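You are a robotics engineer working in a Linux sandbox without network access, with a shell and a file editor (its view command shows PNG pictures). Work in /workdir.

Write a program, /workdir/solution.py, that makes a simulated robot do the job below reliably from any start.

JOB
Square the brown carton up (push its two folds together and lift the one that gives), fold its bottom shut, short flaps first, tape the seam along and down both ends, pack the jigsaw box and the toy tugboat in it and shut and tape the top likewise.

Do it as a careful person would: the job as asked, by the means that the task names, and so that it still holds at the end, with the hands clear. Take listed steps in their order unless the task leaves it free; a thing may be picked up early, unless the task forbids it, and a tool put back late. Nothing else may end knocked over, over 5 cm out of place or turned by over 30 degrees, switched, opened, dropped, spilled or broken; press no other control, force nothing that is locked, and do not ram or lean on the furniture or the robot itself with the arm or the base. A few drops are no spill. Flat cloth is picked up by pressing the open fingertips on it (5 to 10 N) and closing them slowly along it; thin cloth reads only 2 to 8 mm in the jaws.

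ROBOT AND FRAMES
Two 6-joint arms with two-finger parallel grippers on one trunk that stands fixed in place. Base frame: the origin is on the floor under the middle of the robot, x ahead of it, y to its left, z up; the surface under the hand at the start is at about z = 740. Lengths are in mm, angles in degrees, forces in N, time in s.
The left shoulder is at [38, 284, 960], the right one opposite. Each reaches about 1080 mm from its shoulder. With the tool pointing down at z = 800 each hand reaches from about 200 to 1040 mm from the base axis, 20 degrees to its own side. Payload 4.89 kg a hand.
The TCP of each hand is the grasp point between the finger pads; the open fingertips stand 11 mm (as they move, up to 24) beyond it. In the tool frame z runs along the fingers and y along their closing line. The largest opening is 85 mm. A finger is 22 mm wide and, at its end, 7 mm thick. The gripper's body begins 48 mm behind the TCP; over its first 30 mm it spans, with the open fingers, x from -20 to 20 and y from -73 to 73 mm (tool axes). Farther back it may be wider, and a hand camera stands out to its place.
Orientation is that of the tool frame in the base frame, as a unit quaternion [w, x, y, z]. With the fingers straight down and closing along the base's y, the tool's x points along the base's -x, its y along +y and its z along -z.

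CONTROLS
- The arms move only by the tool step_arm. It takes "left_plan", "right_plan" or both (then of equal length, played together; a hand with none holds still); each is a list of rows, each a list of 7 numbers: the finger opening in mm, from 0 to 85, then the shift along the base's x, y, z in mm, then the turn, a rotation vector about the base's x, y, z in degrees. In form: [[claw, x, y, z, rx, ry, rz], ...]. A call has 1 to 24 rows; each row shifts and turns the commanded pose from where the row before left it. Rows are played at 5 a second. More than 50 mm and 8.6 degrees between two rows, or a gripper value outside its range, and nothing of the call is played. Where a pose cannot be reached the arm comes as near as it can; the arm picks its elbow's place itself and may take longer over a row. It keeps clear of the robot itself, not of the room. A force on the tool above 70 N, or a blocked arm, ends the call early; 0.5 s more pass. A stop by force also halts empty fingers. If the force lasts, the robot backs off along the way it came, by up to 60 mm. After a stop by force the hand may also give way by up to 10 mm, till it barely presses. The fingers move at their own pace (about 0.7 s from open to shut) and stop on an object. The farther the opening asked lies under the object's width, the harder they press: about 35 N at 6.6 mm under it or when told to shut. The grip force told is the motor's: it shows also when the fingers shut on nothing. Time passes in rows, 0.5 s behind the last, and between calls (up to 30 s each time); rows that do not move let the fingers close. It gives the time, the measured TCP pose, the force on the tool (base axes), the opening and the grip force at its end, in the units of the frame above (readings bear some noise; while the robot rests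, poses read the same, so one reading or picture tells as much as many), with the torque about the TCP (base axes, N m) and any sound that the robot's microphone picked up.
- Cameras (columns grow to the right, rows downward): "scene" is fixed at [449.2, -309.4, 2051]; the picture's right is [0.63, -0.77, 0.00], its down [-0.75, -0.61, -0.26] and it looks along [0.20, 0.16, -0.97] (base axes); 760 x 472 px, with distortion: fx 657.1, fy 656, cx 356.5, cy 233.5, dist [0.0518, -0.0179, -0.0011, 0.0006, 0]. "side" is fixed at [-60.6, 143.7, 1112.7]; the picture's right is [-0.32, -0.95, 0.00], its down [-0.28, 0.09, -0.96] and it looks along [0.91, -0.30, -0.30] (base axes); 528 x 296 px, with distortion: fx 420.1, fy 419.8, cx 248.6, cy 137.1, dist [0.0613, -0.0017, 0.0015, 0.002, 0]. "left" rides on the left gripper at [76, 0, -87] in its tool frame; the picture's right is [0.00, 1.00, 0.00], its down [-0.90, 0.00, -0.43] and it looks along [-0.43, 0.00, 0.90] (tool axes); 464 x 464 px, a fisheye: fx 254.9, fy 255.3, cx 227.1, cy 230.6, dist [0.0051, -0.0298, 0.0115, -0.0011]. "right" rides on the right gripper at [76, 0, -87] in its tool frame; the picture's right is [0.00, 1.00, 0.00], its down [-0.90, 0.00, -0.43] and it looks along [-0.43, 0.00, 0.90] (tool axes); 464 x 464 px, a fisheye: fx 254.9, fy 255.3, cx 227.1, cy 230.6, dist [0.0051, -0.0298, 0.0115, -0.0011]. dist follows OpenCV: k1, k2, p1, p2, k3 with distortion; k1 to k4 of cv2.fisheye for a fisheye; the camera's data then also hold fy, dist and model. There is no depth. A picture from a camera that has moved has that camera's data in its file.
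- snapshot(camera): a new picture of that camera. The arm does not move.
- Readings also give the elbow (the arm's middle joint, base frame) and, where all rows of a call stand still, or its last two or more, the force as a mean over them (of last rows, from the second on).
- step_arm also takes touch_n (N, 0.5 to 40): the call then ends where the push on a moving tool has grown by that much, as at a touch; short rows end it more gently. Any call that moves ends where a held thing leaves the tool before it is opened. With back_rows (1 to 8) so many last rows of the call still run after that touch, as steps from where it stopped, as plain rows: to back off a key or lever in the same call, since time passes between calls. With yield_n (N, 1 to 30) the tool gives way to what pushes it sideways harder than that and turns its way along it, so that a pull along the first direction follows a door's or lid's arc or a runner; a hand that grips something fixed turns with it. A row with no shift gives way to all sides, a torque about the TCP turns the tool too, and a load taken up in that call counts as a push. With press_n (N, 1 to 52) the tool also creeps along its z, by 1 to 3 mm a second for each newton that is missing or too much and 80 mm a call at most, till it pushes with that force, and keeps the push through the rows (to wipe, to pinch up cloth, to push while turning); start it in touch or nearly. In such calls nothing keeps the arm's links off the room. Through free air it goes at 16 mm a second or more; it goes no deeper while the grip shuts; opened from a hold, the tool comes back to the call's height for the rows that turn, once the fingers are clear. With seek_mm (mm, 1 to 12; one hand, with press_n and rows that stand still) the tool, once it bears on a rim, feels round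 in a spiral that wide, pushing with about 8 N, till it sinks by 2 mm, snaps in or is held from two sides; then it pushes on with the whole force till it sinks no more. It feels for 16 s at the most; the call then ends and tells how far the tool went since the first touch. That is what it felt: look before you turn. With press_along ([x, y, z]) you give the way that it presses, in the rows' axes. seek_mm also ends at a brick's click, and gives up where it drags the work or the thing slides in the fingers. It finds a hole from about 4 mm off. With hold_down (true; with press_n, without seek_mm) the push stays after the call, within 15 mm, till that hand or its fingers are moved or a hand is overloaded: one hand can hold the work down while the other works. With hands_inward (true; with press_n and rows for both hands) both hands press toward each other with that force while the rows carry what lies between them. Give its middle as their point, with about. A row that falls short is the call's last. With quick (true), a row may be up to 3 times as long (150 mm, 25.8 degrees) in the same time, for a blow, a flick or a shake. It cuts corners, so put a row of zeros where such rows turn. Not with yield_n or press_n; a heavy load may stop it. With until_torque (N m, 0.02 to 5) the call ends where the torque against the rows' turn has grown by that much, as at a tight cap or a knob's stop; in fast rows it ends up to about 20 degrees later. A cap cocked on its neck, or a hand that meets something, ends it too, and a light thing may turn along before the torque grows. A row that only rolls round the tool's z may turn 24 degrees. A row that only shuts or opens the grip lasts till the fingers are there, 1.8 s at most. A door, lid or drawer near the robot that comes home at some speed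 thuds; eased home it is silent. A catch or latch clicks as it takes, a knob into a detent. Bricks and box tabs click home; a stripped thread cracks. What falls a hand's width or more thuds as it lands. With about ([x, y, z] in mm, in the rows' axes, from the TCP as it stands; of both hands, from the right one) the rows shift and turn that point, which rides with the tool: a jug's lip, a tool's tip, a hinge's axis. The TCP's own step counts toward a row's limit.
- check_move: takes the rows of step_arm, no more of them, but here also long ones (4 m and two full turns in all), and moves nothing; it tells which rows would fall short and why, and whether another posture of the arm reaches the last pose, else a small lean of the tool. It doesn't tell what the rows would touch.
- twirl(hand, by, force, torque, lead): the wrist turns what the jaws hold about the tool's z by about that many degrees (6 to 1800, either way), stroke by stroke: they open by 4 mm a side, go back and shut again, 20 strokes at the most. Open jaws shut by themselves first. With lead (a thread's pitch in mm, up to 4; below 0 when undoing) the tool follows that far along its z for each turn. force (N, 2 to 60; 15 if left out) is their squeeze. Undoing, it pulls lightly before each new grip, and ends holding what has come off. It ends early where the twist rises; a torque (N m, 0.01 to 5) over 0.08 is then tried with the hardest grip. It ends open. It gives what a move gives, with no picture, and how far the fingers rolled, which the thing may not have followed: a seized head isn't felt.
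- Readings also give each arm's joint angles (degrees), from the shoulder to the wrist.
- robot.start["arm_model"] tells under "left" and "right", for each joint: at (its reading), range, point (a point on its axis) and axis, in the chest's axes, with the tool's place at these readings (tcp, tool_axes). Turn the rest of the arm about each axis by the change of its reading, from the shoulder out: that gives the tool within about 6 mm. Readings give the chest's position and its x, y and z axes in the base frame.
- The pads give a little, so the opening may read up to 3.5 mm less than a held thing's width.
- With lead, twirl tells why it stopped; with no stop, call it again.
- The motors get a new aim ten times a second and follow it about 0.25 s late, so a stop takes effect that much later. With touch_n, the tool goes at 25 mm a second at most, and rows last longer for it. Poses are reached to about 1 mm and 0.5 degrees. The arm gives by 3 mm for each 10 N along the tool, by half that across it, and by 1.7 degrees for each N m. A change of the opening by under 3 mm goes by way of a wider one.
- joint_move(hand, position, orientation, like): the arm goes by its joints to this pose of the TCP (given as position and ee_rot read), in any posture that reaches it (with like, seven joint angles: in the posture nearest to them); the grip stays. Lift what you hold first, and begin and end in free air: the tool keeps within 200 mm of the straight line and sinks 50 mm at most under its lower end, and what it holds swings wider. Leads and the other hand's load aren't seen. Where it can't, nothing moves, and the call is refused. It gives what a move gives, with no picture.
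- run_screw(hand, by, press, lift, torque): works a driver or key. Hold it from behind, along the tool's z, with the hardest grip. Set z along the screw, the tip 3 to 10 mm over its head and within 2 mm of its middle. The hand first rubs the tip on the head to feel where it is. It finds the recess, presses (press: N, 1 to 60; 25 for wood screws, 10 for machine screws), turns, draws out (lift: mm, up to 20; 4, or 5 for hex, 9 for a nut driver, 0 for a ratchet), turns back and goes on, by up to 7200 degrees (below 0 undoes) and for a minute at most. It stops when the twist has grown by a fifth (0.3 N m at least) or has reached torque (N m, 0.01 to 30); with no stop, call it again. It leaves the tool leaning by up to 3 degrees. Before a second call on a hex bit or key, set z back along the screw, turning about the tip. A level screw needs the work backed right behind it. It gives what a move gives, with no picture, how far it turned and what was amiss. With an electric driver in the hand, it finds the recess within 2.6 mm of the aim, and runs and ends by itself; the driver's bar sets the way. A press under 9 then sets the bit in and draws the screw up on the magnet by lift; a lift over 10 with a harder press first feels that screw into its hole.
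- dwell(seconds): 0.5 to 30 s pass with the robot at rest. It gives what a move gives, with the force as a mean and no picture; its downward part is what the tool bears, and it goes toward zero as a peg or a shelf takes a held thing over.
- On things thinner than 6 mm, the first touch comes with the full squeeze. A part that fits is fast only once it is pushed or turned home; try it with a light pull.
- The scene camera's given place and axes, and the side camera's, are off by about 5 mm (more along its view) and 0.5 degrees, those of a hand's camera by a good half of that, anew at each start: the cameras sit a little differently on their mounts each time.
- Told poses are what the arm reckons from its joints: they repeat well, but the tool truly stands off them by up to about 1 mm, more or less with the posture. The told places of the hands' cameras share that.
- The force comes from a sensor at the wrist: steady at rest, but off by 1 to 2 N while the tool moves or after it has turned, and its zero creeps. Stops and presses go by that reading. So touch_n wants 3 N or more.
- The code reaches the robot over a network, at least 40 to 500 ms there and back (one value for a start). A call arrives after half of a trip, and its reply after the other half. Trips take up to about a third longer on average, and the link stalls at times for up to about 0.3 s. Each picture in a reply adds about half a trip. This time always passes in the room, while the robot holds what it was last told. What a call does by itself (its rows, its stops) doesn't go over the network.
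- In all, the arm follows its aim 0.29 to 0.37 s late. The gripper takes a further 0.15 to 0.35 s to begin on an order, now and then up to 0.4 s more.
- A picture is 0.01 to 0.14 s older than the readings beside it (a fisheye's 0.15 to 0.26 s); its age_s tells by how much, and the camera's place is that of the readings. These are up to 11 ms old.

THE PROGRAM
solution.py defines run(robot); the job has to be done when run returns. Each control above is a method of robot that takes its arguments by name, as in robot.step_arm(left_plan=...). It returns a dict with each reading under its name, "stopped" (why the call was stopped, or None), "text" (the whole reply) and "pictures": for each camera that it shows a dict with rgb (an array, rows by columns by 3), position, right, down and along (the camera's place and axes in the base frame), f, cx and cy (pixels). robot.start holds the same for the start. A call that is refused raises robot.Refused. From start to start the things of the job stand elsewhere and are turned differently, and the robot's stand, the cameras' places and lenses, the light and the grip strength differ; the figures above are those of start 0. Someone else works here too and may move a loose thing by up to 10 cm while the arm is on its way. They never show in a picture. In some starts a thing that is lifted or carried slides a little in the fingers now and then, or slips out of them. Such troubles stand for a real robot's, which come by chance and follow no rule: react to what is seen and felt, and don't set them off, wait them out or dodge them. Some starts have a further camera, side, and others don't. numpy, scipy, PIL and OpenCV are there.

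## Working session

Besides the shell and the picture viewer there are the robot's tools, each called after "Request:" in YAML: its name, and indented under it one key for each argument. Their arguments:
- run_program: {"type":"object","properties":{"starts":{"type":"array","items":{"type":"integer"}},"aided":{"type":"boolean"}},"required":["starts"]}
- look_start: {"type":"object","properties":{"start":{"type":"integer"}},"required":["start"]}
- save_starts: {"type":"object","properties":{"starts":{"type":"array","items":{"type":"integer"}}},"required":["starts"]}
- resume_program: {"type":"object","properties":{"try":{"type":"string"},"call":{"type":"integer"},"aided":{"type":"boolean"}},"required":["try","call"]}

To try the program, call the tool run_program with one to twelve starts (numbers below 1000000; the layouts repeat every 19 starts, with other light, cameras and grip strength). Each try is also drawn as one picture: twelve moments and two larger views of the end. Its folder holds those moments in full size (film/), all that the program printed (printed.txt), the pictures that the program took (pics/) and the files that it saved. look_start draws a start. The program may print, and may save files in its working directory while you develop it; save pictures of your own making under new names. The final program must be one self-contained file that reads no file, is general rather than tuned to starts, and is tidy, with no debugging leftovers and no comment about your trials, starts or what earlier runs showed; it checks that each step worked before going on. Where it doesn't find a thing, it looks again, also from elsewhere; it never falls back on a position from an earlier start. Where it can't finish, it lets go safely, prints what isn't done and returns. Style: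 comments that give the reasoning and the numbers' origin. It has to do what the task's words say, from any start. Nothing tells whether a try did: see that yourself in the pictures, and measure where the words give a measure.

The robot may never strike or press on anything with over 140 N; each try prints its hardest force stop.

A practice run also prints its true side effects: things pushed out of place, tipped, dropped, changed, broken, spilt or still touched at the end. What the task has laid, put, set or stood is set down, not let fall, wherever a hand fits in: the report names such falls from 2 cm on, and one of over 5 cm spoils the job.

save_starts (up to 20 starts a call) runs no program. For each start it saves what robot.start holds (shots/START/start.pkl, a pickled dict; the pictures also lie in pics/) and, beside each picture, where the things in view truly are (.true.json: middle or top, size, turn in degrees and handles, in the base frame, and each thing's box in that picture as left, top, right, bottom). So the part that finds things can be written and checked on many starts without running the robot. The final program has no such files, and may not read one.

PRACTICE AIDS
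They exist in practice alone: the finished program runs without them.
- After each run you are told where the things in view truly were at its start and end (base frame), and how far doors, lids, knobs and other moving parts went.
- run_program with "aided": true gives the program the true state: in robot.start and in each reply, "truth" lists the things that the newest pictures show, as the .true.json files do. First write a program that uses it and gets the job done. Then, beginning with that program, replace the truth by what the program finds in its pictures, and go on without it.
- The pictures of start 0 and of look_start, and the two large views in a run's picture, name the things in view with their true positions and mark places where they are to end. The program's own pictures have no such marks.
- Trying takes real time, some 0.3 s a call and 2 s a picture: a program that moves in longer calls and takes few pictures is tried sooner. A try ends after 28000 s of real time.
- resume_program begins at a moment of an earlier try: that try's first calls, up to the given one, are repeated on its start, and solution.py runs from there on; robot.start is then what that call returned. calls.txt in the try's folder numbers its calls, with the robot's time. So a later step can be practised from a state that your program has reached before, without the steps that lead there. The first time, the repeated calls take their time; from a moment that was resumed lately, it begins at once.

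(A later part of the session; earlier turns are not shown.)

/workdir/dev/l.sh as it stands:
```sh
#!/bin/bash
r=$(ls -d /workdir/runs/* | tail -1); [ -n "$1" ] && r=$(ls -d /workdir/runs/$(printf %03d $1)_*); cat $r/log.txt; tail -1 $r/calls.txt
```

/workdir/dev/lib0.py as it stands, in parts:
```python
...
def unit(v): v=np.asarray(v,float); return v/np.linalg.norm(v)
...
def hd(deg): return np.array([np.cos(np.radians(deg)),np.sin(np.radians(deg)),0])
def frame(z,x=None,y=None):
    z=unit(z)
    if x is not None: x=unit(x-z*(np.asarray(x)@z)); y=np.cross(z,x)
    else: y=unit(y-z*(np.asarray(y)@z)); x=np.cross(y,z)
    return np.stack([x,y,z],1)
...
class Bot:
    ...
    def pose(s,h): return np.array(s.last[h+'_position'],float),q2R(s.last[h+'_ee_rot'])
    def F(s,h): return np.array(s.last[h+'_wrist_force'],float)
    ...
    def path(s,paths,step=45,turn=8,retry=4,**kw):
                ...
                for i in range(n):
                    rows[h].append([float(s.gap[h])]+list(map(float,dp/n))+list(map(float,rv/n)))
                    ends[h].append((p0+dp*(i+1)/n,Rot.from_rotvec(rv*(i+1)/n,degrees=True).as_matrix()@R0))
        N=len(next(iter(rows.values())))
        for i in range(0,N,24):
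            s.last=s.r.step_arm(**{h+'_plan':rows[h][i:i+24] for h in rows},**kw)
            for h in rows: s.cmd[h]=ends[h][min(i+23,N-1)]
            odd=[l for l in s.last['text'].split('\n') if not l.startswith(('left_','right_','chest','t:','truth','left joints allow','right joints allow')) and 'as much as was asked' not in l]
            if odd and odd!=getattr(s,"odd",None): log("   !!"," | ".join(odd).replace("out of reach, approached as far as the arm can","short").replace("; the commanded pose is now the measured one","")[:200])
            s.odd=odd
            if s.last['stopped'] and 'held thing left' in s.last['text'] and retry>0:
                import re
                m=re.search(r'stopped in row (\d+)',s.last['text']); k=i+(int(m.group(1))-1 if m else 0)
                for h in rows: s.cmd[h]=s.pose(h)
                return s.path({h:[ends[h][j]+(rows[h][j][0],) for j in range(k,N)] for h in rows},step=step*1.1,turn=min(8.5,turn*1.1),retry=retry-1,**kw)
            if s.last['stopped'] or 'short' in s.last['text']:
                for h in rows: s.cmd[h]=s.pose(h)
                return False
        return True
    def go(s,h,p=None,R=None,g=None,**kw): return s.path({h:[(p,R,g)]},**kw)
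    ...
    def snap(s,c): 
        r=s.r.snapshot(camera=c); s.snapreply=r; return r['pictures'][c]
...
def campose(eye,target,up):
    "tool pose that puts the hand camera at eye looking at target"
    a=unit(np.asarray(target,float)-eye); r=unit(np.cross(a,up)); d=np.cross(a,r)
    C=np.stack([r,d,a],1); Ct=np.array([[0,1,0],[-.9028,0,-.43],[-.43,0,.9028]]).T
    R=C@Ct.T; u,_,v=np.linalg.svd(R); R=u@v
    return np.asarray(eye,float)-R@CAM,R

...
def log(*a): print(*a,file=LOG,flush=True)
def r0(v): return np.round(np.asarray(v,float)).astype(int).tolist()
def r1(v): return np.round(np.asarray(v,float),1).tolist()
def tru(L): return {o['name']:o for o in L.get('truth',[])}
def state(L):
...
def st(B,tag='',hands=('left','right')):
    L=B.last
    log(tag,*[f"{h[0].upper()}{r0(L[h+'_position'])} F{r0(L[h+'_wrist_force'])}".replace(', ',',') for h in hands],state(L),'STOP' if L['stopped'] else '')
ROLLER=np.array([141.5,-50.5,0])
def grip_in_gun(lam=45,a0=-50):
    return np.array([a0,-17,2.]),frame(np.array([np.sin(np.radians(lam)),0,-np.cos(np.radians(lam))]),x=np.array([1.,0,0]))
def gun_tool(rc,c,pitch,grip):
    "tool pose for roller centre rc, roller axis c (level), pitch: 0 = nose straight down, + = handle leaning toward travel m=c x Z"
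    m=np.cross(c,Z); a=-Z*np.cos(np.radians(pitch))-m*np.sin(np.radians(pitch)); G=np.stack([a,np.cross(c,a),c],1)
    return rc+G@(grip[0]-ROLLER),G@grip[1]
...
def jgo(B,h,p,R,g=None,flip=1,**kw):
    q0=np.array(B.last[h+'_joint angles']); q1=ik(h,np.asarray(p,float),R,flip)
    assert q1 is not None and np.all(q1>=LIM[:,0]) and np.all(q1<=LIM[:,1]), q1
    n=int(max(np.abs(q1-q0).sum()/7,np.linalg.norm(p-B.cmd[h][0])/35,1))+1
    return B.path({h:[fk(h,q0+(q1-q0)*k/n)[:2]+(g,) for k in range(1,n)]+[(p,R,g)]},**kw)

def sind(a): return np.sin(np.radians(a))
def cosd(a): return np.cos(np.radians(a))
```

View /workdir/pics/a.png

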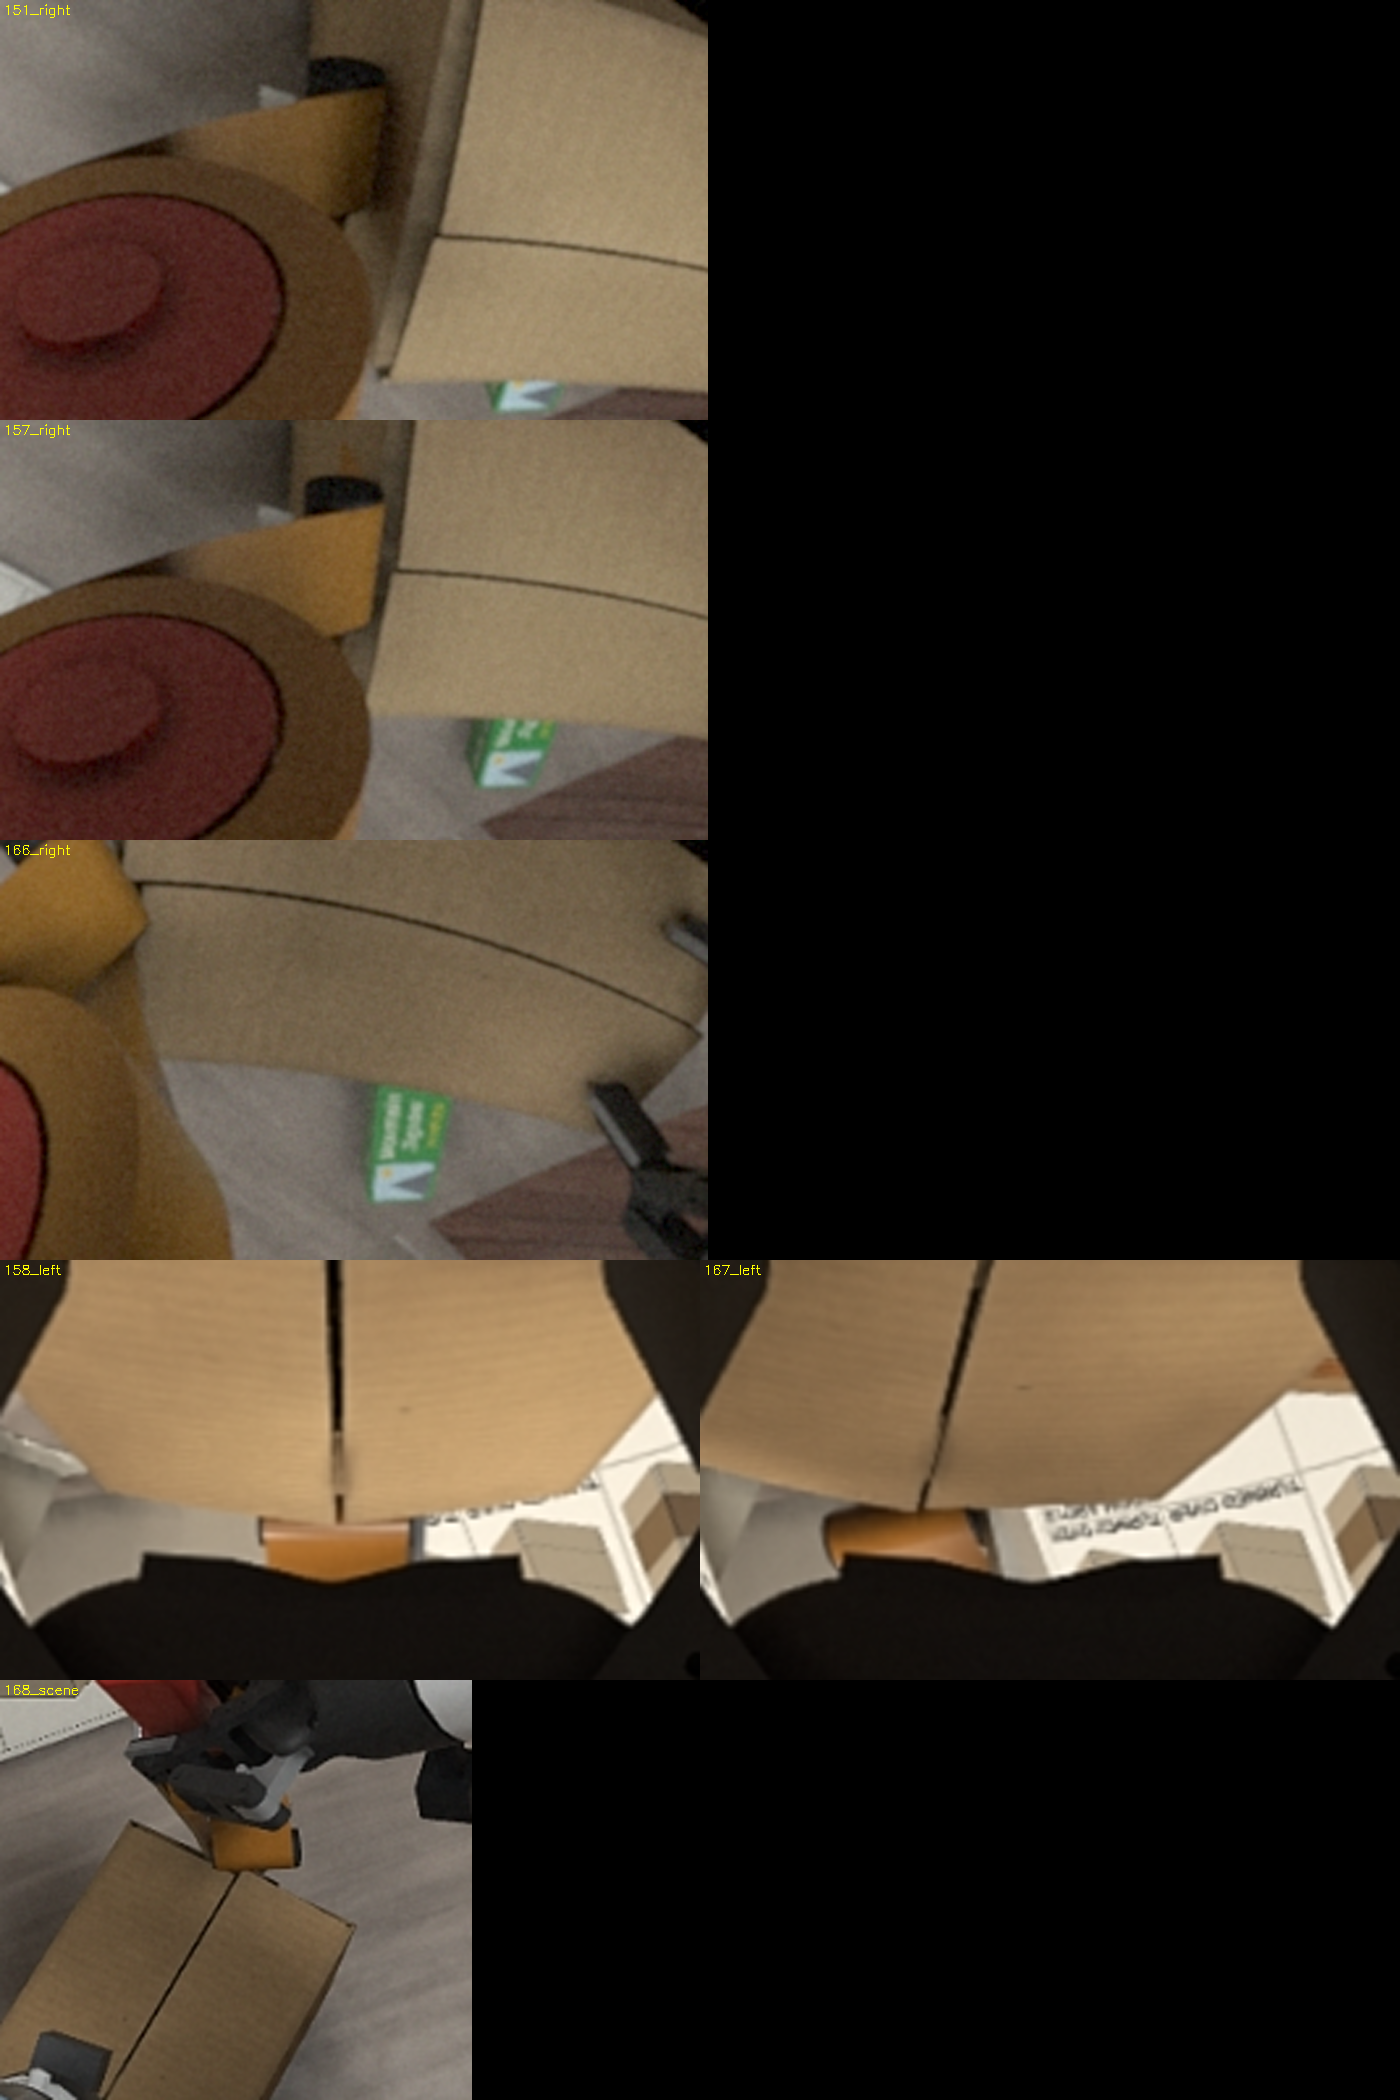

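```bash
cd /workdir/dev; sed -i "s/odd=\[l for l in s.last\['text'\].split('\\\\n') if not l.startswith(('left_'/odd=[l for l in s.last['text'].split('\\\\n') if not l.startswith(('stops so far','left_'/" lib0.py; grep -n "odd=\[" lib0.py | cut -c1-160
cat > e15.py <<'E'
def run(robot):
    B=Bot(robot); B.gap={'left':85,'right':0}
    M=np.array([641,-116,930.]); u=hd(0); v=hd(90); grip=grip_in_gun(); c=-v
    F0=B.F('right'); FL=np.array([0,-2,-2.])
    B.go('left',B.cmd['left'][0]-Z*13,step=4); st(B,'hold')
    def rep(t):
        p,R=B.pose('right'); G=R@grip[1].T; rc=p+G@(ROLLER-grip[0])-M
        log(t,'roller',r1(rc),'F',r1(B.F('right')-F0),'L',r0(B.F('left')-FL),state(B.last)[:44])
    def gun(x,z,pitch=-5,**kw): return B.go('right',*gun_tool(M+u*x+Z*z,c,pitch,grip),**kw)
    gun(120,-50,step=5); rep('press')
    for z in(-25,0): gun(120,z,step=5); rep('up')
    for x,z in ((119,6),(116,11),(111,12),(105,11),(95,10)): gun(x,z,step=3); rep('edge')
    for x in (70,40,10): gun(x,9,step=5); rep('top')
    B.snap('right'); B.snap('scene'); log([n for n in tru(B.last) if 'carton' not in n])
E
cat lib0.py e15.py > ../solution.py
```

```text
47:            odd=[l for l in s.last['text'].split('\n') if not l.startswith(('stops so far','left_','right_','chest','t:','truth','left joints allow','right j
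```

Request:
resume_program:
  try: "025_start2"
  call: 110
  aided: true

```text
start 2: the program ran to its end; ended at 303 s after 14 calls; force stops 0; side effects: toy carton back bottom is still touched; toy carton front bottom is still touched; tape gun is still touched; picture: runs/027_start2/film.png
truly, at the start (base frame, mm): brown carton middle [639.0, -128.0, 742.0], turned -29.0 degrees; jigsaw box middle [569.0, 128.0, 760.0], turned -85.0 degrees; brown carton inside top [615.0, -171.0, 818.0], turned -29.0 degrees; toy tugboat middle [438.0, 15.0, 763.0], turned 132.0 degrees; brown carton back bottom flap middle [724.0, -283.0, 751.0], turned to 0.0 degrees (shut 90.0, open 0.0); brown carton left top flap middle [651.0, -32.0, 748.0], turned to 0.0 degrees (shut 90.0, open 0.0); brown carton front bottom flap middle [593.0, -210.0, 742.0], turned to 0.0 degrees (shut 90.0, open 0.0); brown carton back wall middle [770.0, -200.0, 751.0], turned to 178.0 degrees (shut 90.0, open 0.0); brown carton front top flap middle [684.0, -46.0, 742.0], turned to 0.0 degrees (shut 90.0, open 0.0); brown carton left bottom flap middle [564.0, -190.0, 748.0], turned to 0.0 degrees (shut 90.0, open 0.0); brown carton left wall middle [608.0, -111.0, 748.0], turned to 2.0 degrees (shut 90.0, open 0.0); red tape gun middle [961.0, -420.0, 769.0], turned 59.0 degrees; brown carton back top flap middle [815.0, -118.0, 751.0], turned to 0.0 degrees (shut 90.0, open 0.0)
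truly, at the end (base frame, mm): brown carton middle [641.0, -193.0, 871.0], turned 0.0 degrees; jigsaw box middle [569.0, 128.0, 760.0], turned -85.0 degrees; brown carton inside top [641.0, -116.0, 921.0], turned 0.0 degrees; toy tugboat middle [438.0, 15.0, 763.0], turned 132.0 degrees; brown carton left bottom flap middle [568.0, -117.0, 923.0], turned to 90.0 degrees (shut 90.0, open 0.0); brown carton left wall middle [529.0, -117.0, 871.0], turned to 89.5 degrees (shut 90.0, open 0.0); red tape gun middle [713.0, -116.0, 1077.0], turned 174.0 degrees; brown carton front bottom flap middle [641.0, -155.0, 927.0], turned to 90.3 degrees (shut 90.0, open 0.0); brown carton back bottom flap middle [642.0, -78.0, 927.0], turned to 90.3 degrees (shut 90.0, open 0.0); brown carton back wall middle [641.0, -39.0, 871.0], turned to 90.5 degrees (shut 90.0, open 0.0); brown carton left top flap middle [529.0, -117.0, 781.0], turned to 0.0 degrees (shut 90.0, open 0.0); brown carton right bottom flap middle [715.0, -116.0, 923.0], turned to 90.0 degrees (shut 90.0, open 0.0); brown carton back top flap middle [642.0, -40.0, 778.0], turned to 1.0 degrees (shut 90.0, open 0.0); brown carton front top flap middle [641.0, -193.0, 778.0], turned to 0.2 degrees (shut 90.0, open 0.0); brown carton right wall middle [753.0, -116.0, 871.0], turned to 89.5 degrees (shut 90.0, open 0.0); leaflet middle [986.0, 53.0, 873.0], turned -48.0 degrees
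truly, parts that move: brown carton back bottom flap turns from 90 (shut) to 0 (open) degrees: 0 at the start, 0 to 90.3 on the way, 90.3 at the end; brown carton left top flap turns from 90 (shut) to 0 (open) degrees: 0 at the start, 0 to 0 on the way, 0 at the end; brown carton front bottom flap turns from 90 (shut) to 0 (open) degrees: 0 at the start, 0 to 90.3 on the way, 90.3 at the end; brown carton back wall turns from 90 (shut) to 0 (open) degrees: 178 at the start, 90.4 to 178 on the way, 90.5 at the end; brown carton front top flap turns from 90 (shut) to 0 (open) degrees: 0 at the start, -0.2 to 0.2 on the way, 0.2 at the end; brown carton left bottom flap turns from 90 (shut) to 0 (open) degrees: 0 at the start, 0 to 90 on the way, 90 at the end; brown carton left wall turns from 90 (shut) to 0 (open) degrees: 2 at the start, 2 to 89.6 on the way, 89.5 at the end; brown carton back top flap turns from 90 (shut) to 0 (open) degrees: 0 at the start, 0 to 1.4 on the way, 1 at the end
```

```bash
cd /workdir/dev; ./l.sh; ./v.py H=330 right:-1@100,0,464,230 scene@250,80,520,350
```

```text
hold L[553,-116,939] F[1,0,24] R[841,-118,1073] F[0,-1,-5] C[641,-193,871] y0 t90 Kb=90 Kt=1 W=90 Fb=90 Lb=90 Rb=90  
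press roller [125.4, 0.4, -49.6] F [2.9, 0.1, -0.2] L [0, 1, 27] C[641,-193,872] y0 t90 Kb=90 Kt=1 W=90 Fb=90
up roller [124.6, -0.1, -25.2] F [2.9, 0.2, -0.4] L [-1, 1, 27] C[640,-193,872] y0 t90 Kb=90 Kt=1 W=90 Fb=90
up roller [123.4, -0.3, 0.2] F [2.0, -0.1, 0.7] L [1, 1, 26] C[641,-193,872] y0 t90 Kb=90 Kt=1 W=90 Fb=90
edge roller [119.4, 0.5, 5.7] F [-0.2, 0.1, -0.6] L [2, 1, 26] C[641,-193,871] y0 t90 Kb=90 Kt=1 W=90 Fb=90
edge roller [116.6, 0.1, 11.5] F [-0.4, 0.0, -0.3] L [2, 0, 26] C[641,-193,871] y0 t90 Kb=90 Kt=1 W=90 Fb=90
edge roller [111.7, 0.2, 13.1] F [-0.3, 0.2, 0.1] L [2, 0, 26] C[641,-193,871] y0 t90 Kb=90 Kt=1 W=90 Fb=90
edge roller [105.4, 0.6, 11.7] F [-0.8, -0.1, -0.2] L [2, 0, 26] C[641,-193,871] y0 t90 Kb=90 Kt=1 W=90 Fb=90
edge roller [95.1, 1.0, 11.1] F [-0.2, 0.1, 0.9] L [1, 0, 26] C[641,-193,871] y0 t90 Kb=90 Kt=1 W=90 Fb=90
top roller [70.1, 0.6, 10.7] F [0.2, 0.3, 2.2] L [1, 1, 26] C[641,-193,871] y0 t90 Kb=90 Kt=1 W=90 Fb=90
top roller [39.7, 0.1, 10.7] F [0.4, 0.4, 2.6] L [1, 0, 26] C[641,-193,871] y0 t90 Kb=90 Kt=1 W=90 Fb=90
   !! heard: rip
top roller [9.6, 0.5, 10.8] F [-0.2, 0.4, 3.0] L [1, 0, 26] C[641,-193,871] y0 t90 Kb=90 Kt=1 W=90 Fb=90
['jigsaw box', 'toy tugboat', 'red tape gun']
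124 302.6 s snapshot
/workdir/runs/027_start2
```

View /workdir/pics/a.png

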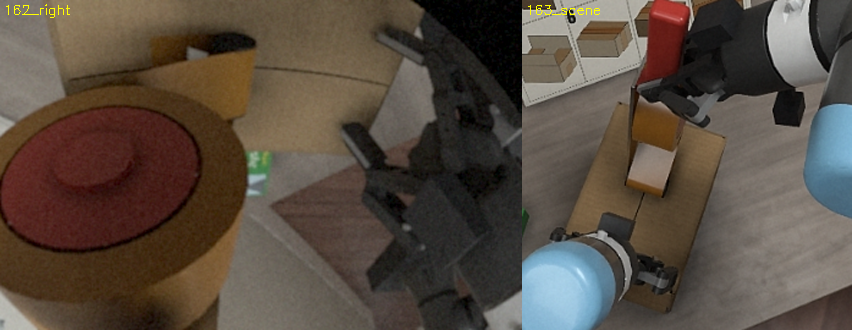

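```bash
cd /workdir/dev
cat > e16.py <<'E'
M=np.array([641,-116,929.]); u=hd(0); v=hd(90); grip=grip_in_gun(); c=-v
def tools(B,F0):
    def rep(t):
        p,R=B.pose('right'); G=R@grip[1].T; rc=p+G@(ROLLER-grip[0])-M
        log(t,'roller',r1(rc),'F',r1(B.F('right')-F0),'L',r0(B.F('left')),state(B.last)[:44])
    def pose(x,z,nx,nz,F,pitch):
        "roller centre at (x,z), pressed with F against the outward normal (nx,nz)"
        n=nx*u+nz*Z; G=gun_tool(M,c,pitch,grip)[1]@grip[1].T; ax=unit(G@(ROLLER-grip[0])*[1,0,1]); f=F*n
        return gun_tool(M+u*x+Z*z-0.6*ax*(f@ax)-1.9*(f-ax*(f@ax)),c,pitch,grip)+(0,)
    return rep,pose
def run(robot):
    B=Bot(robot); B.gap={'left':85,'right':0}
    F0=B.F('right'); rep,pose=tools(B,F0)
    B.go('left',B.cmd['left'][0]-Z*13,step=4); st(B,'hold')
    def gun(*seq,step=5): B.path({'right':[pose(*s) for s in seq]},step=step)
    gun((140,-55,1,0,0,-5),(126,-55,1,0,5.5,-5)); rep('press')
    gun((126,-4,1,0,5.5,-5)); rep('up')
    for a in (20,40,60,80,90): gun((113+13*cosd(a),-1+13*sind(a),cosd(a),sind(a),5.5+a/30,-5),step=3); rep('edge')
    for x in (80,10): gun((x,12,0,1,8.5,-5)); rep('top')
    B.snap('right')
    p=B.cmd['left'][0]; B.go('left',p+Z*20,step=5); rep('left up'); B.go('left',p+Z*50-u*20); B.go('left',p+Z*50-u*20+v*170)
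    RL=frame(-Z-v*np.tan(np.radians(30)),x=v); pl=M+u*40+v*50-RL@np.array([10.5,0,18.5])
    jgo(B,'left',pl+v*120+Z*50,RL,60); B.go('left',pl+Z*20); B.go('left',pl-Z*8,step=5); rep('left down'); B.snap('left'); B.snap('scene')
    gun((-50,12,0,1,8.5,15)); rep('top'); gun((-113,12,0,1,8.5,35)); rep('top')
    for a in (20,45,70,90): gun((-113-13*sind(a),-1+13*cosd(a),-sind(a),cosd(a),8.5-a/30,35+a/6),step=3); rep('edge')
    for z in (-25,-55): gun((-126,z,-1,0,5.5,50)); rep('down')
    B.snap('right'); B.snap('left'); B.snap('side')
E
cat lib0.py e16.py > ../solution.py
```

```text
(no output)
```

Request:
resume_program:
  try: "025_start2"
  call: 110
  aided: true

```text
start 2: the program ran to its end; ended at 345 s after 34 calls; force stops 0; side effects: toy carton back bottom is still touched; tape gun is still touched; picture: runs/028_start2/film.png
truly, at the start (base frame, mm): brown carton middle [639.0, -128.0, 742.0], turned -29.0 degrees; jigsaw box middle [569.0, 128.0, 760.0], turned -85.0 degrees; brown carton inside top [615.0, -171.0, 818.0], turned -29.0 degrees; toy tugboat middle [438.0, 15.0, 763.0], turned 132.0 degrees; brown carton back bottom flap middle [724.0, -283.0, 751.0], turned to 0.0 degrees (shut 90.0, open 0.0); brown carton left top flap middle [651.0, -32.0, 748.0], turned to 0.0 degrees (shut 90.0, open 0.0); brown carton front bottom flap middle [593.0, -210.0, 742.0], turned to 0.0 degrees (shut 90.0, open 0.0); brown carton back wall middle [770.0, -200.0, 751.0], turned to 178.0 degrees (shut 90.0, open 0.0); brown carton front top flap middle [684.0, -46.0, 742.0], turned to 0.0 degrees (shut 90.0, open 0.0); brown carton left bottom flap middle [564.0, -190.0, 748.0], turned to 0.0 degrees (shut 90.0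, open 0.0); brown carton left wall middle [608.0, -111.0, 748.0], turned to 2.0 degrees (shut 90.0, open 0.0); red tape gun middle [961.0, -420.0, 769.0], turned 59.0 degrees; brown carton back top flap middle [815.0, -118.0, 751.0], turned to 0.0 degrees (shut 90.0, open 0.0)
truly, at the end (base frame, mm): brown carton middle [640.0, -194.0, 871.0], turned -1.0 degrees; jigsaw box middle [569.0, 128.0, 760.0], turned -85.0 degrees; brown carton inside top [641.0, -117.0, 921.0], turned -1.0 degrees; toy tugboat middle [438.0, 15.0, 763.0], turned 132.0 degrees; brown carton back bottom flap middle [641.0, -78.0, 927.0], turned to 90.1 degrees (shut 90.0, open 0.0); brown carton right bottom flap middle [715.0, -118.0, 923.0], turned to 89.8 degrees (shut 90.0, open 0.0); red tape gun middle [445.0, -138.0, 1006.0], turned -33.0 degrees; brown carton back wall middle [642.0, -40.0, 871.0], turned to 90.2 degrees (shut 90.0, open 0.0); brown carton front bottom flap middle [640.0, -156.0, 927.0], turned to 89.7 degrees (shut 90.0, open 0.0); brown carton right wall middle [753.0, -118.0, 871.0], turned to 89.8 degrees (shut 90.0, open 0.0); brown carton left bottom flap middle [567.0, -116.0, 923.0], turned to 89.8 degrees (shut 90.0, open 0.0); brown carton back top flap middle [642.0, -41.0, 778.0], turned to 1.2 degrees (shut 90.0, open 0.0); brown carton left wall middle [529.0, -116.0, 871.0], turned to 89.8 degrees (shut 90.0, open 0.0); brown carton right top flap middle [753.0, -118.0, 781.0], turned to -0.0 degrees (shut 90.0, open 0.0); brown carton front top flap middle [640.0, -194.0, 778.0], turned to -0.1 degrees (shut 90.0, open 0.0); brown carton left top flap middle [529.0, -116.0, 782.0], turned to 0.0 degrees (shut 90.0, open 0.0)
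truly, parts that move: brown carton back bottom flap turns from 90 (shut) to 0 (open) degrees: 0 at the start, 0 to 90.3 on the way, 90.1 at the end; brown carton left top flap turns from 90 (shut) to 0 (open) degrees: 0 at the start, 0 to 0 on the way, 0 at the end; brown carton front bottom flap turns from 90 (shut) to 0 (open) degrees: 0 at the start, 0 to 90.3 on the way, 89.7 at the end; brown carton back wall turns from 90 (shut) to 0 (open) degrees: 178 at the start, 90.1 to 178 on the way, 90.2 at the end; brown carton front top flap turns from 90 (shut) to 0 (open) degrees: 0 at the start, -0.2 to 0.6 on the way, -0.1 at the end; brown carton left bottom flap turns from 90 (shut) to 0 (open) degrees: 0 at the start, 0 to 90 on the way, 89.8 at the end; brown carton left wall turns from 90 (shut) to 0 (open) degrees: 2 at the start, 2 to 89.9 on the way, 89.8 at the end; brown carton back top flap turns from 90 (shut) to 0 (open) degrees: 0 at the start, 0 to 1.4 on the way, 1.2 at the end
```

```bash
cd /workdir/dev; ./l.sh; ./v.py H=300 right@100,0,464,230 left scene@250,80,520,350 side
```

```text
hold L[553,-116,939] F[1,0,24] R[841,-118,1073] F[0,-1,-5] C[641,-193,871] y0 t90 Kb=90 Kt=1 W=90 Fb=90 Lb=90 Rb=90  
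   !! heard: rip
press roller [124.5, 0.4, -53.5] F [4.7, 0.3, -0.1] L [-1, -1, 25] C[641,-193,872] y0 t90 Kb=90 Kt=1 W=90 Fb=90
up roller [123.4, -0.1, -2.6] F [3.9, 0.0, 0.0] L [-2, -1, 24] C[640,-193,872] y0 t90 Kb=90 Kt=1 W=90 Fb=90
edge roller [119.5, 0.4, 4.5] F [2.2, 0.1, 2.2] L [1, -2, 25] C[641,-193,871] y0 t90 Kb=90 Kt=1 W=90 Fb=90
edge roller [117.2, -0.0, 5.5] F [1.5, -0.1, 1.5] L [1, -2, 24] C[641,-193,871] y0 t90 Kb=90 Kt=1 W=90 Fb=90
edge roller [116.8, 0.5, 6.0] F [1.0, 0.4, -0.1] L [1, -1, 24] C[641,-193,871] y0 t90 Kb=90 Kt=1 W=90 Fb=90
edge roller [116.8, 0.5, 6.0] F [0.8, 0.2, 0.3] L [1, -2, 24] C[641,-193,871] y0 t90 Kb=90 Kt=1 W=90 Fb=90
edge roller [117.4, 0.2, 6.0] F [-0.2, 0.5, 0.5] L [1, -1, 24] C[641,-193,871] y0 t90 Kb=90 Kt=1 W=90 Fb=90
top roller [100.4, 4.0, 11.4] F [11.1, 2.2, 12.7] L [1, -3, 24] C[641,-194,871] y0 t90 Kb=90 W=90 Fb=90 Lb=9
top roller [20.5, -0.9, 9.1] F [1.5, 0.9, 2.1] L [-1, -2, 25] C[640,-195,871] y0 t90 Kb=90 W=90 Fb=90 Lb=9
   !! stopped in row 4 (left hand): the held thing left the tool
left up roller [12.7, 0.8, 6.5] F [-0.8, 0.0, 0.2] L [0, -1, -2] C[640,-195,871] y0 t90 Kb=90 Kt=1 W=90 Fb=90
left down roller [12.5, 1.3, 6.7] F [-0.8, -0.1, -0.1] L [-2, 2, 13] C[640,-194,871] y0 t90 Kb=90 Kt=1 W=90 Fb=90
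top roller [-51.6, 1.6, 5.9] F [0.3, 0.6, 0.0] L [-2, 3, 12] C[640,-194,871] y0 t90 Kb=90 Kt=1 W=90 Fb=90
top roller [-118.7, 1.6, 4.2] F [0.0, 0.8, 0.0] L [-2, 2, 13] C[640,-194,871] y-1 t90 Kb=90 Kt=1 W=90 Fb=9
edge roller [-119.1, 1.0, 5.6] F [0.0, 1.1, 0.4] L [-2, 3, 13] C[640,-194,871] y-1 t90 Kb=90 Kt=1 W=90 Fb=9
edge roller [-120.0, 0.0, 5.2] F [0.4, 0.9, 0.0] L [-2, 2, 13] C[640,-194,871] y-1 t90 Kb=90 Kt=1 W=90 Fb=9
edge roller [-119.7, 0.7, 4.0] F [0.6, 1.0, 0.6] L [-2, 2, 13] C[640,-194,871] y-1 t90 Kb=90 Kt=1 W=90 Fb=9
edge roller [-120.4, 0.7, 1.1] F [0.7, 1.4, 0.5] L [-2, 2, 12] C[640,-194,871] y-1 t90 Kb=90 Kt=1 W=90 Fb=9
down roller [-120.9, 0.9, -22.8] F [-0.1, 1.3, 0.6] L [-2, 2, 13] C[640,-194,871] y-1 t90 Kb=90 Kt=1 W=90 Fb=9
down roller [-120.5, -0.1, -53.0] F [0.1, 1.5, 1.1] L [-2, 2, 12] C[640,-194,871] y-1 t90 Kb=90 Kt=1 W=90 Fb=9
144 345.4 s snapshot
/workdir/runs/028_start2
```

View /workdir/pics/a.png

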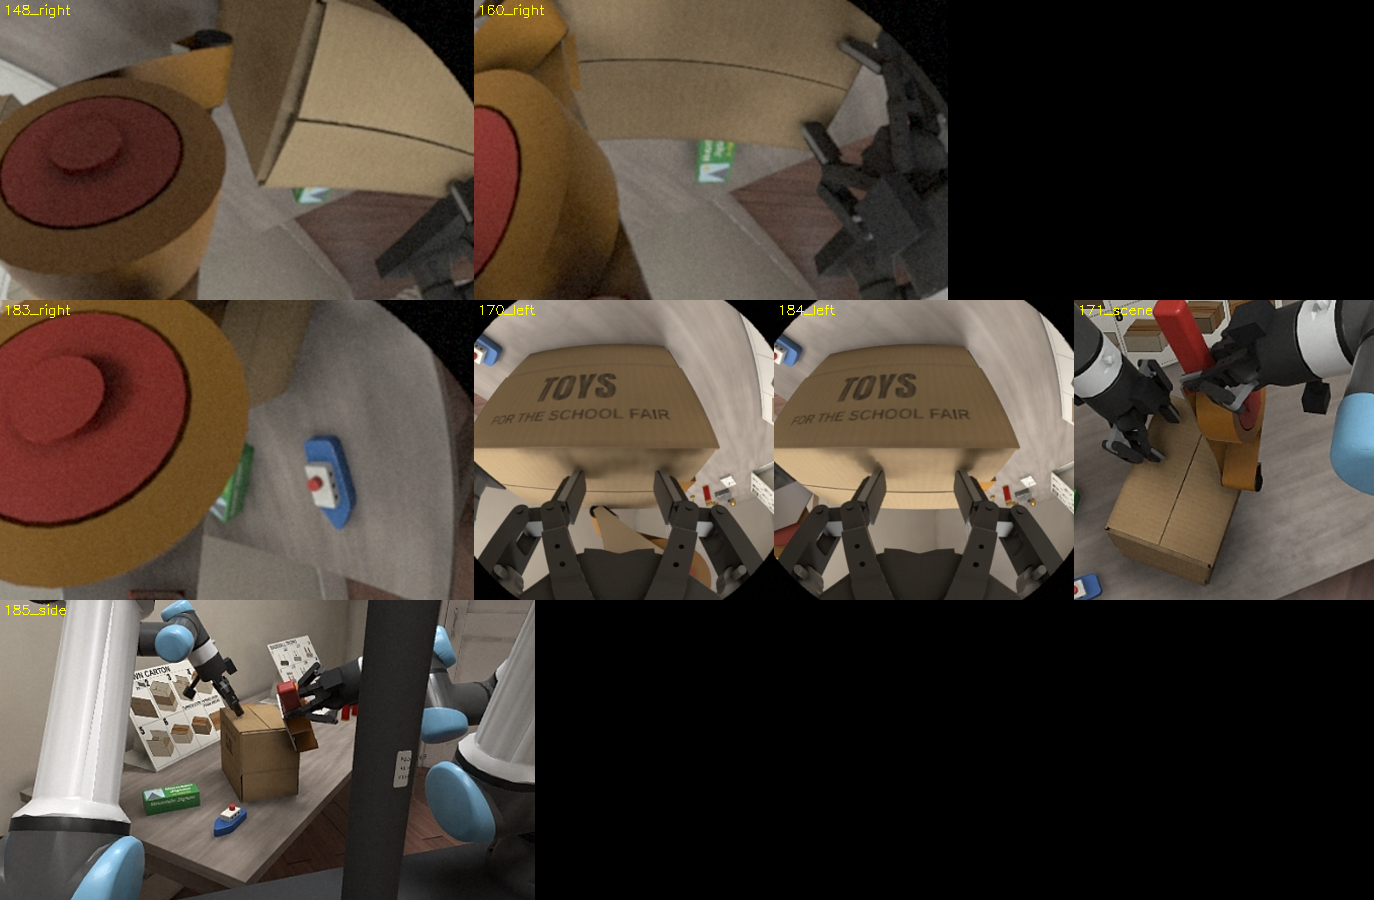

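```bash
cd /workdir/dev
python3 - <<'E'
e=open('e16.py').read()
a=e.index("    gun((140,-55"); b=e.index("    B.snap('right')\n")
e=e[:a]+'''    gun((140,-55,1,0,0,-5),(126,-55,1,0,5.5,-5)); rep('press')
    gun((126,-20,1,0,5.5,0),(126,-5,1,0,5.5,5)); rep('up')
    for s in((124,2,.8,.6,4,12),(119,8,.5,.86,3,20),(112,12,0,1,2,28),(105,12,0,1,3,30),(103,12,0,1,7,30)): gun(s,step=3); rep('edge')
    for x in (80,50): gun((x,12,0,1,7,30)); rep('top')
'''+e[b:]
e=e.replace("gun((-50,12,0,1,8.5,15)); rep('top'); gun((-113,12,0,1,8.5,35))","gun((-50,12,0,1,7,30)); rep('top'); gun((-106,12,0,1,7,35))")
e=e.replace("for a in (20,45,70,90): gun((-113-13*sind(a),-1+13*cosd(a),-sind(a),cosd(a),8.5-a/30,35+a/6),step=3)","for a in (20,45,70,90): gun((-113.5-12.5*sind(a),-5+12.5*cosd(a),-sind(a),cosd(a),5.5,35+a/6),step=3)")
open('e16.py','w').write(e)
E
cat lib0.py e16.py > ../solution.py
```

```text
(no output)
```

Request:
resume_program:
  try: "025_start2"
  call: 110
  aided: true

```text
start 2: the program ran to its end; ended at 347 s after 33 calls; force stops 0; side effects: toy carton back bottom is still touched; tape gun is still touched; picture: runs/029_start2/film.png
truly, at the start (base frame, mm): brown carton middle [639.0, -128.0, 742.0], turned -29.0 degrees; jigsaw box middle [569.0, 128.0, 760.0], turned -85.0 degrees; brown carton inside top [615.0, -171.0, 818.0], turned -29.0 degrees; toy tugboat middle [438.0, 15.0, 763.0], turned 132.0 degrees; brown carton back bottom flap middle [724.0, -283.0, 751.0], turned to 0.0 degrees (shut 90.0, open 0.0); brown carton left top flap middle [651.0, -32.0, 748.0], turned to 0.0 degrees (shut 90.0, open 0.0); brown carton front bottom flap middle [593.0, -210.0, 742.0], turned to 0.0 degrees (shut 90.0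, open 0.0); brown carton back wall middle [770.0, -200.0, 751.0], turned to 178.0 degrees (shut 90.0, open 0.0); brown carton front top flap middle [684.0, -46.0, 742.0], turned to 0.0 degrees (shut 90.0, open 0.0); brown carton left bottom flap middle [564.0, -190.0, 748.0], turned to 0.0 degrees (shut 90.0, open 0.0); brown carton left wall middle [608.0, -111.0, 748.0], turned to 2.0 degrees (shut 90.0, open 0.0); red tape gun middle [961.0, -420.0, 769.0], turned 59.0 degrees; brown carton back top flap middle [815.0, -118.0, 751.0], turned to 0.0 degrees (shut 90.0, open 0.0)
truly, at the end (base frame, mm): brown carton middle [658.0, -196.0, 871.0], turned 2.0 degrees; jigsaw box middle [569.0, 128.0, 760.0], turned -85.0 degrees; brown carton inside top [655.0, -119.0, 921.0], turned 2.0 degrees; toy tugboat middle [438.0, 15.0, 763.0], turned 132.0 degrees; brown carton back bottom flap middle [654.0, -80.0, 927.0], turned to 90.2 degrees (shut 90.0, open 0.0); red tape gun middle [439.0, -116.0, 1012.0], turned -1.0 degrees; brown carton right bottom flap middle [729.0, -116.0, 923.0], turned to 89.9 degrees (shut 90.0, open 0.0); brown carton back wall middle [653.0, -42.0, 871.0], turned to 90.5 degrees (shut 90.0, open 0.0); brown carton front bottom flap middle [656.0, -157.0, 927.0], turned to 90.1 degrees (shut 90.0, open 0.0); brown carton left bottom flap middle [581.0, -122.0, 923.0], turned to 89.9 degrees (shut 90.0, open 0.0); brown carton right wall middle [767.0, -114.0, 871.0], turned to 89.5 degrees (shut 90.0, open 0.0); brown carton left wall middle [543.0, -123.0, 871.0], turned to 89.5 degrees (shut 90.0, open 0.0); brown carton back top flap middle [653.0, -42.0, 778.0], turned to -0.6 degrees (shut 90.0, open 0.0); brown carton right top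 flap middle [767.0, -114.0, 782.0], turned to -0.0 degrees (shut 90.0, open 0.0); brown carton front top flap middle [658.0, -195.0, 778.0], turned to 1.3 degrees (shut 90.0, open 0.0); brown carton left top flap middle [543.0, -123.0, 782.0], turned to 0.0 degrees (shut 90.0, open 0.0)
truly, parts that move: brown carton back bottom flap turns from 90 (shut) to 0 (open) degrees: 0 at the start, 0 to 90.3 on the way, 90.2 at the end; brown carton left top flap turns from 90 (shut) to 0 (open) degrees: 0 at the start, 0 to 0 on the way, 0 at the end; brown carton front bottom flap turns from 90 (shut) to 0 (open) degrees: 0 at the start, 0 to 90.3 on the way, 90.1 at the end; brown carton back wall turns from 90 (shut) to 0 (open) degrees: 178 at the start, 90.4 to 178 on the way, 90.5 at the end; brown carton front top flap turns from 90 (shut) to 0 (open) degrees: 0 at the start, -0.2 to 1.3 on the way, 1.3 at the end; brown carton left bottom flap turns from 90 (shut) to 0 (open) degrees: 0 at the start, 0 to 90 on the way, 89.9 at the end; brown carton left wall turns from 90 (shut) to 0 (open) degrees: 2 at the start, 2 to 89.6 on the way, 89.5 at the end; brown carton back top flap turns from 90 (shut) to 0 (open) degrees: 0 at the start, -0.6 to 1.4 on the way, -0.6 at the end
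```

```bash
cd /workdir/dev; ./l.sh | cut -c1-110; ./v.py H=270 right:1,2@100,0,464,230  scene@250,80,520,350 side@150,60,380,220 left:1
```

```text
hold L[553,-116,939] F[1,0,24] R[841,-118,1073] F[0,-1,-5] C[641,-193,871] y0 t90 Kb=90 Kt=1 W=90 Fb=90 Lb=90 
   !! heard: rip
press roller [124.5, 0.4, -53.5] F [4.7, 0.3, -0.1] L [-1, -1, 25] C[641,-193,872] y0 t90 Kb=90 Kt=1 W=90 Fb=9
   !! heard: rip, rip
up roller [123.2, -1.4, -4.1] F [4.5, 0.6, -0.9] L [-4, -1, 25] C[640,-193,872] y0 t90 Kb=90 Kt=1 W=90 Fb=90
edge roller [122.2, 0.2, 2.1] F [2.6, 0.3, 1.6] L [1, -2, 24] C[641,-193,871] y0 t90 Kb=90 Kt=1 W=90 Fb=90
   !! heard: rip
edge roller [116.8, -0.3, 6.7] F [1.1, 1.1, 1.0] L [1, -2, 24] C[641,-193,871] y0 t90 Kb=90 Kt=1 W=90 Fb=90
edge roller [111.7, -0.4, 11.2] F [0.7, 0.9, 0.1] L [1, -2, 24] C[641,-193,871] y0 t90 Kb=90 Kt=1 W=90 Fb=90
edge roller [104.9, -0.3, 11.6] F [0.6, 0.9, 2.3] L [1, -2, 24] C[641,-193,871] y0 t90 Kb=90 Kt=1 W=90 Fb=90
edge roller [104.4, -0.0, 11.7] F [1.0, 0.8, 6.9] L [1, -2, 24] C[641,-193,871] y0 t90 Kb=90 Kt=1 W=90 Fb=90
   !! heard: rip
top roller [82.0, -0.9, 11.5] F [1.0, 1.2, 7.6] L [2, -1, 24] C[641,-193,871] y0 t90 Kb=90 Kt=1 W=90 Fb=90
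top roller [51.9, -0.5, 11.5] F [1.0, 0.8, 8.0] L [2, -1, 24] C[641,-193,871] y0 t90 Kb=90 Kt=1 W=90 Fb=90
   !! stopped in row 4 (left hand): the held thing left the tool
left up roller [51.6, -0.5, 11.6] F [0.5, 1.1, 1.8] L [0, -1, -2] C[641,-193,871] y0 t90 Kb=90 Kt=1 W=90 Fb=90
left down roller [51.1, 0.0, 11.7] F [-0.5, 1.0, 2.3] L [-3, 3, 14] C[641,-193,871] y0 t90 Kb=90 Kt=1 W=90 Fb=
   !! heard: snap
top roller [-47.9, -0.9, 11.7] F [0.9, 0.8, 2.5] L [-3, 3, 13] C[641,-193,871] y0 t90 Kb=90 Kt=1 W=90 Fb=90
top roller [-104.3, -0.2, 11.5] F [0.7, 1.4, 2.9] L [-2, 3, 13] C[641,-193,871] y0 t90 Kb=90 Kt=1 W=90 Fb=90
   !! heard: rip
edge roller [-116.8, -1.3, 5.8] F [-2.4, 0.9, 2.8] L [-2, 3, 13] C[641,-193,871] y0 t90 Kb=90 Kt=1 W=90 Fb=90
edge roller [-116.4, -0.5, 6.1] F [-1.6, 1.2, 1.7] L [-2, 3, 13] C[641,-193,871] y0 t90 Kb=90 Kt=1 W=90 Fb=90
edge roller [-116.4, -0.5, 5.8] F [-1.0, 1.6, 2.4] L [-2, 2, 13] C[641,-193,871] y0 t90 Kb=90 Kt=1 W=90 Fb=90
edge roller [-116.7, -1.0, 5.8] F [-3.6, 1.3, 6.1] L [-2, 3, 13] C[641,-193,871] y0 t90 Kb=90 Kt=1 W=90 Fb=90
down roller [-114.1, 2.1, 2.5] F [-18.2, 1.0, 29.1] L [2, 3, 11] C[647,-193,871] y1 t90 Kb=90 Kt=1 W=90 Fb=90
   !! stopped in row 5 (left hand): the held thing left the tool
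down roller [-118.8, -0.1, -49.4] F [0.3, 1.6, 0.5] L [-3, 4, 6] C[658,-196,871] y2 t90 Kb=90 W=90 Fb=90 Ft=1
143 346.6 s snapshot
/workdir/runs/029_start2
```

View /workdir/pics/a.png

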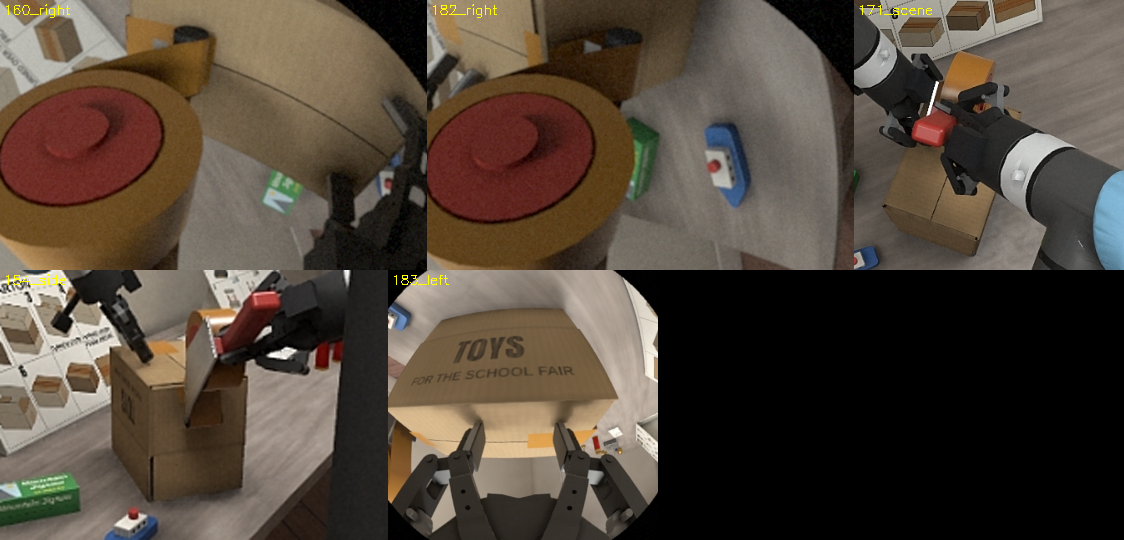

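```bash
cd /workdir/dev
python3 - <<'E'
s=open('lib0.py').read()
s=s.replace("""                for h in rows: s.cmd[h]=s.pose(h)
                return s.path({h:[ends[h][j]+(rows[h][j][0],) for j in range(k,N)] for h in rows},""","""                idle={h:[s.cmd[h]+(None,)]*(N-k) for h in s.cmd if h not in rows}
                for h in s.cmd: s.cmd[h]=s.pose(h)
                return s.path({**idle,**{h:[ends[h][j]+(rows[h][j][0],) for j in range(k,N)] for h in rows}},""")
s=s.replace("""                for h in rows: s.cmd[h]=s.pose(h)
                return False""","""                for h in (s.cmd if s.last['stopped'] else rows): s.cmd[h]=s.pose(h)
                return False""")
s=s.replace("""if odd and odd!=getattr(s,"odd",None):""","""if odd and (odd!=getattr(s,"odd",None) or 'heard' in odd[0]):""")
open('lib0.py','w').write(s)
e=open('e16.py').read()
a=e.index("    for a in (20,45,70,90)")
e=e[:a]+'''    for s in((-114,9,0,1,4,38),(-121,4,-.6,.8,2,42),(-126,-3,-1,0,1,45),(-126,-8,-1,0,5.5,45)): gun(s,step=3); rep('edge')
    for z in (-30,-55): gun((-126,z,-1,0,5.5,48)); rep('down')
    gun((-128,-55,-1,0,0,48)); rep('off')
    for k in range(1,7): gun((-128-8*k,-55,-1,0,0,48)); rep('away')
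    B.snap('right'); B.snap('side')
    gun((-176,100,-1,0,0,30),step=30); B.go('right',B.cmd['right'][0]-v*200+u*150)
    B.go('left',B.cmd['left'][0]+Z*100)
    for eye in(M+[230,120,130],M+[-200,80,110]):
        jgo(B,'left',*campose(eye,M+(eye-M)*[.4,0,0],Z)); B.snap('left')
'''
open('e16.py','w').write(e)
E
cat lib0.py e16.py > ../solution.py
```

```text
(no output)
```

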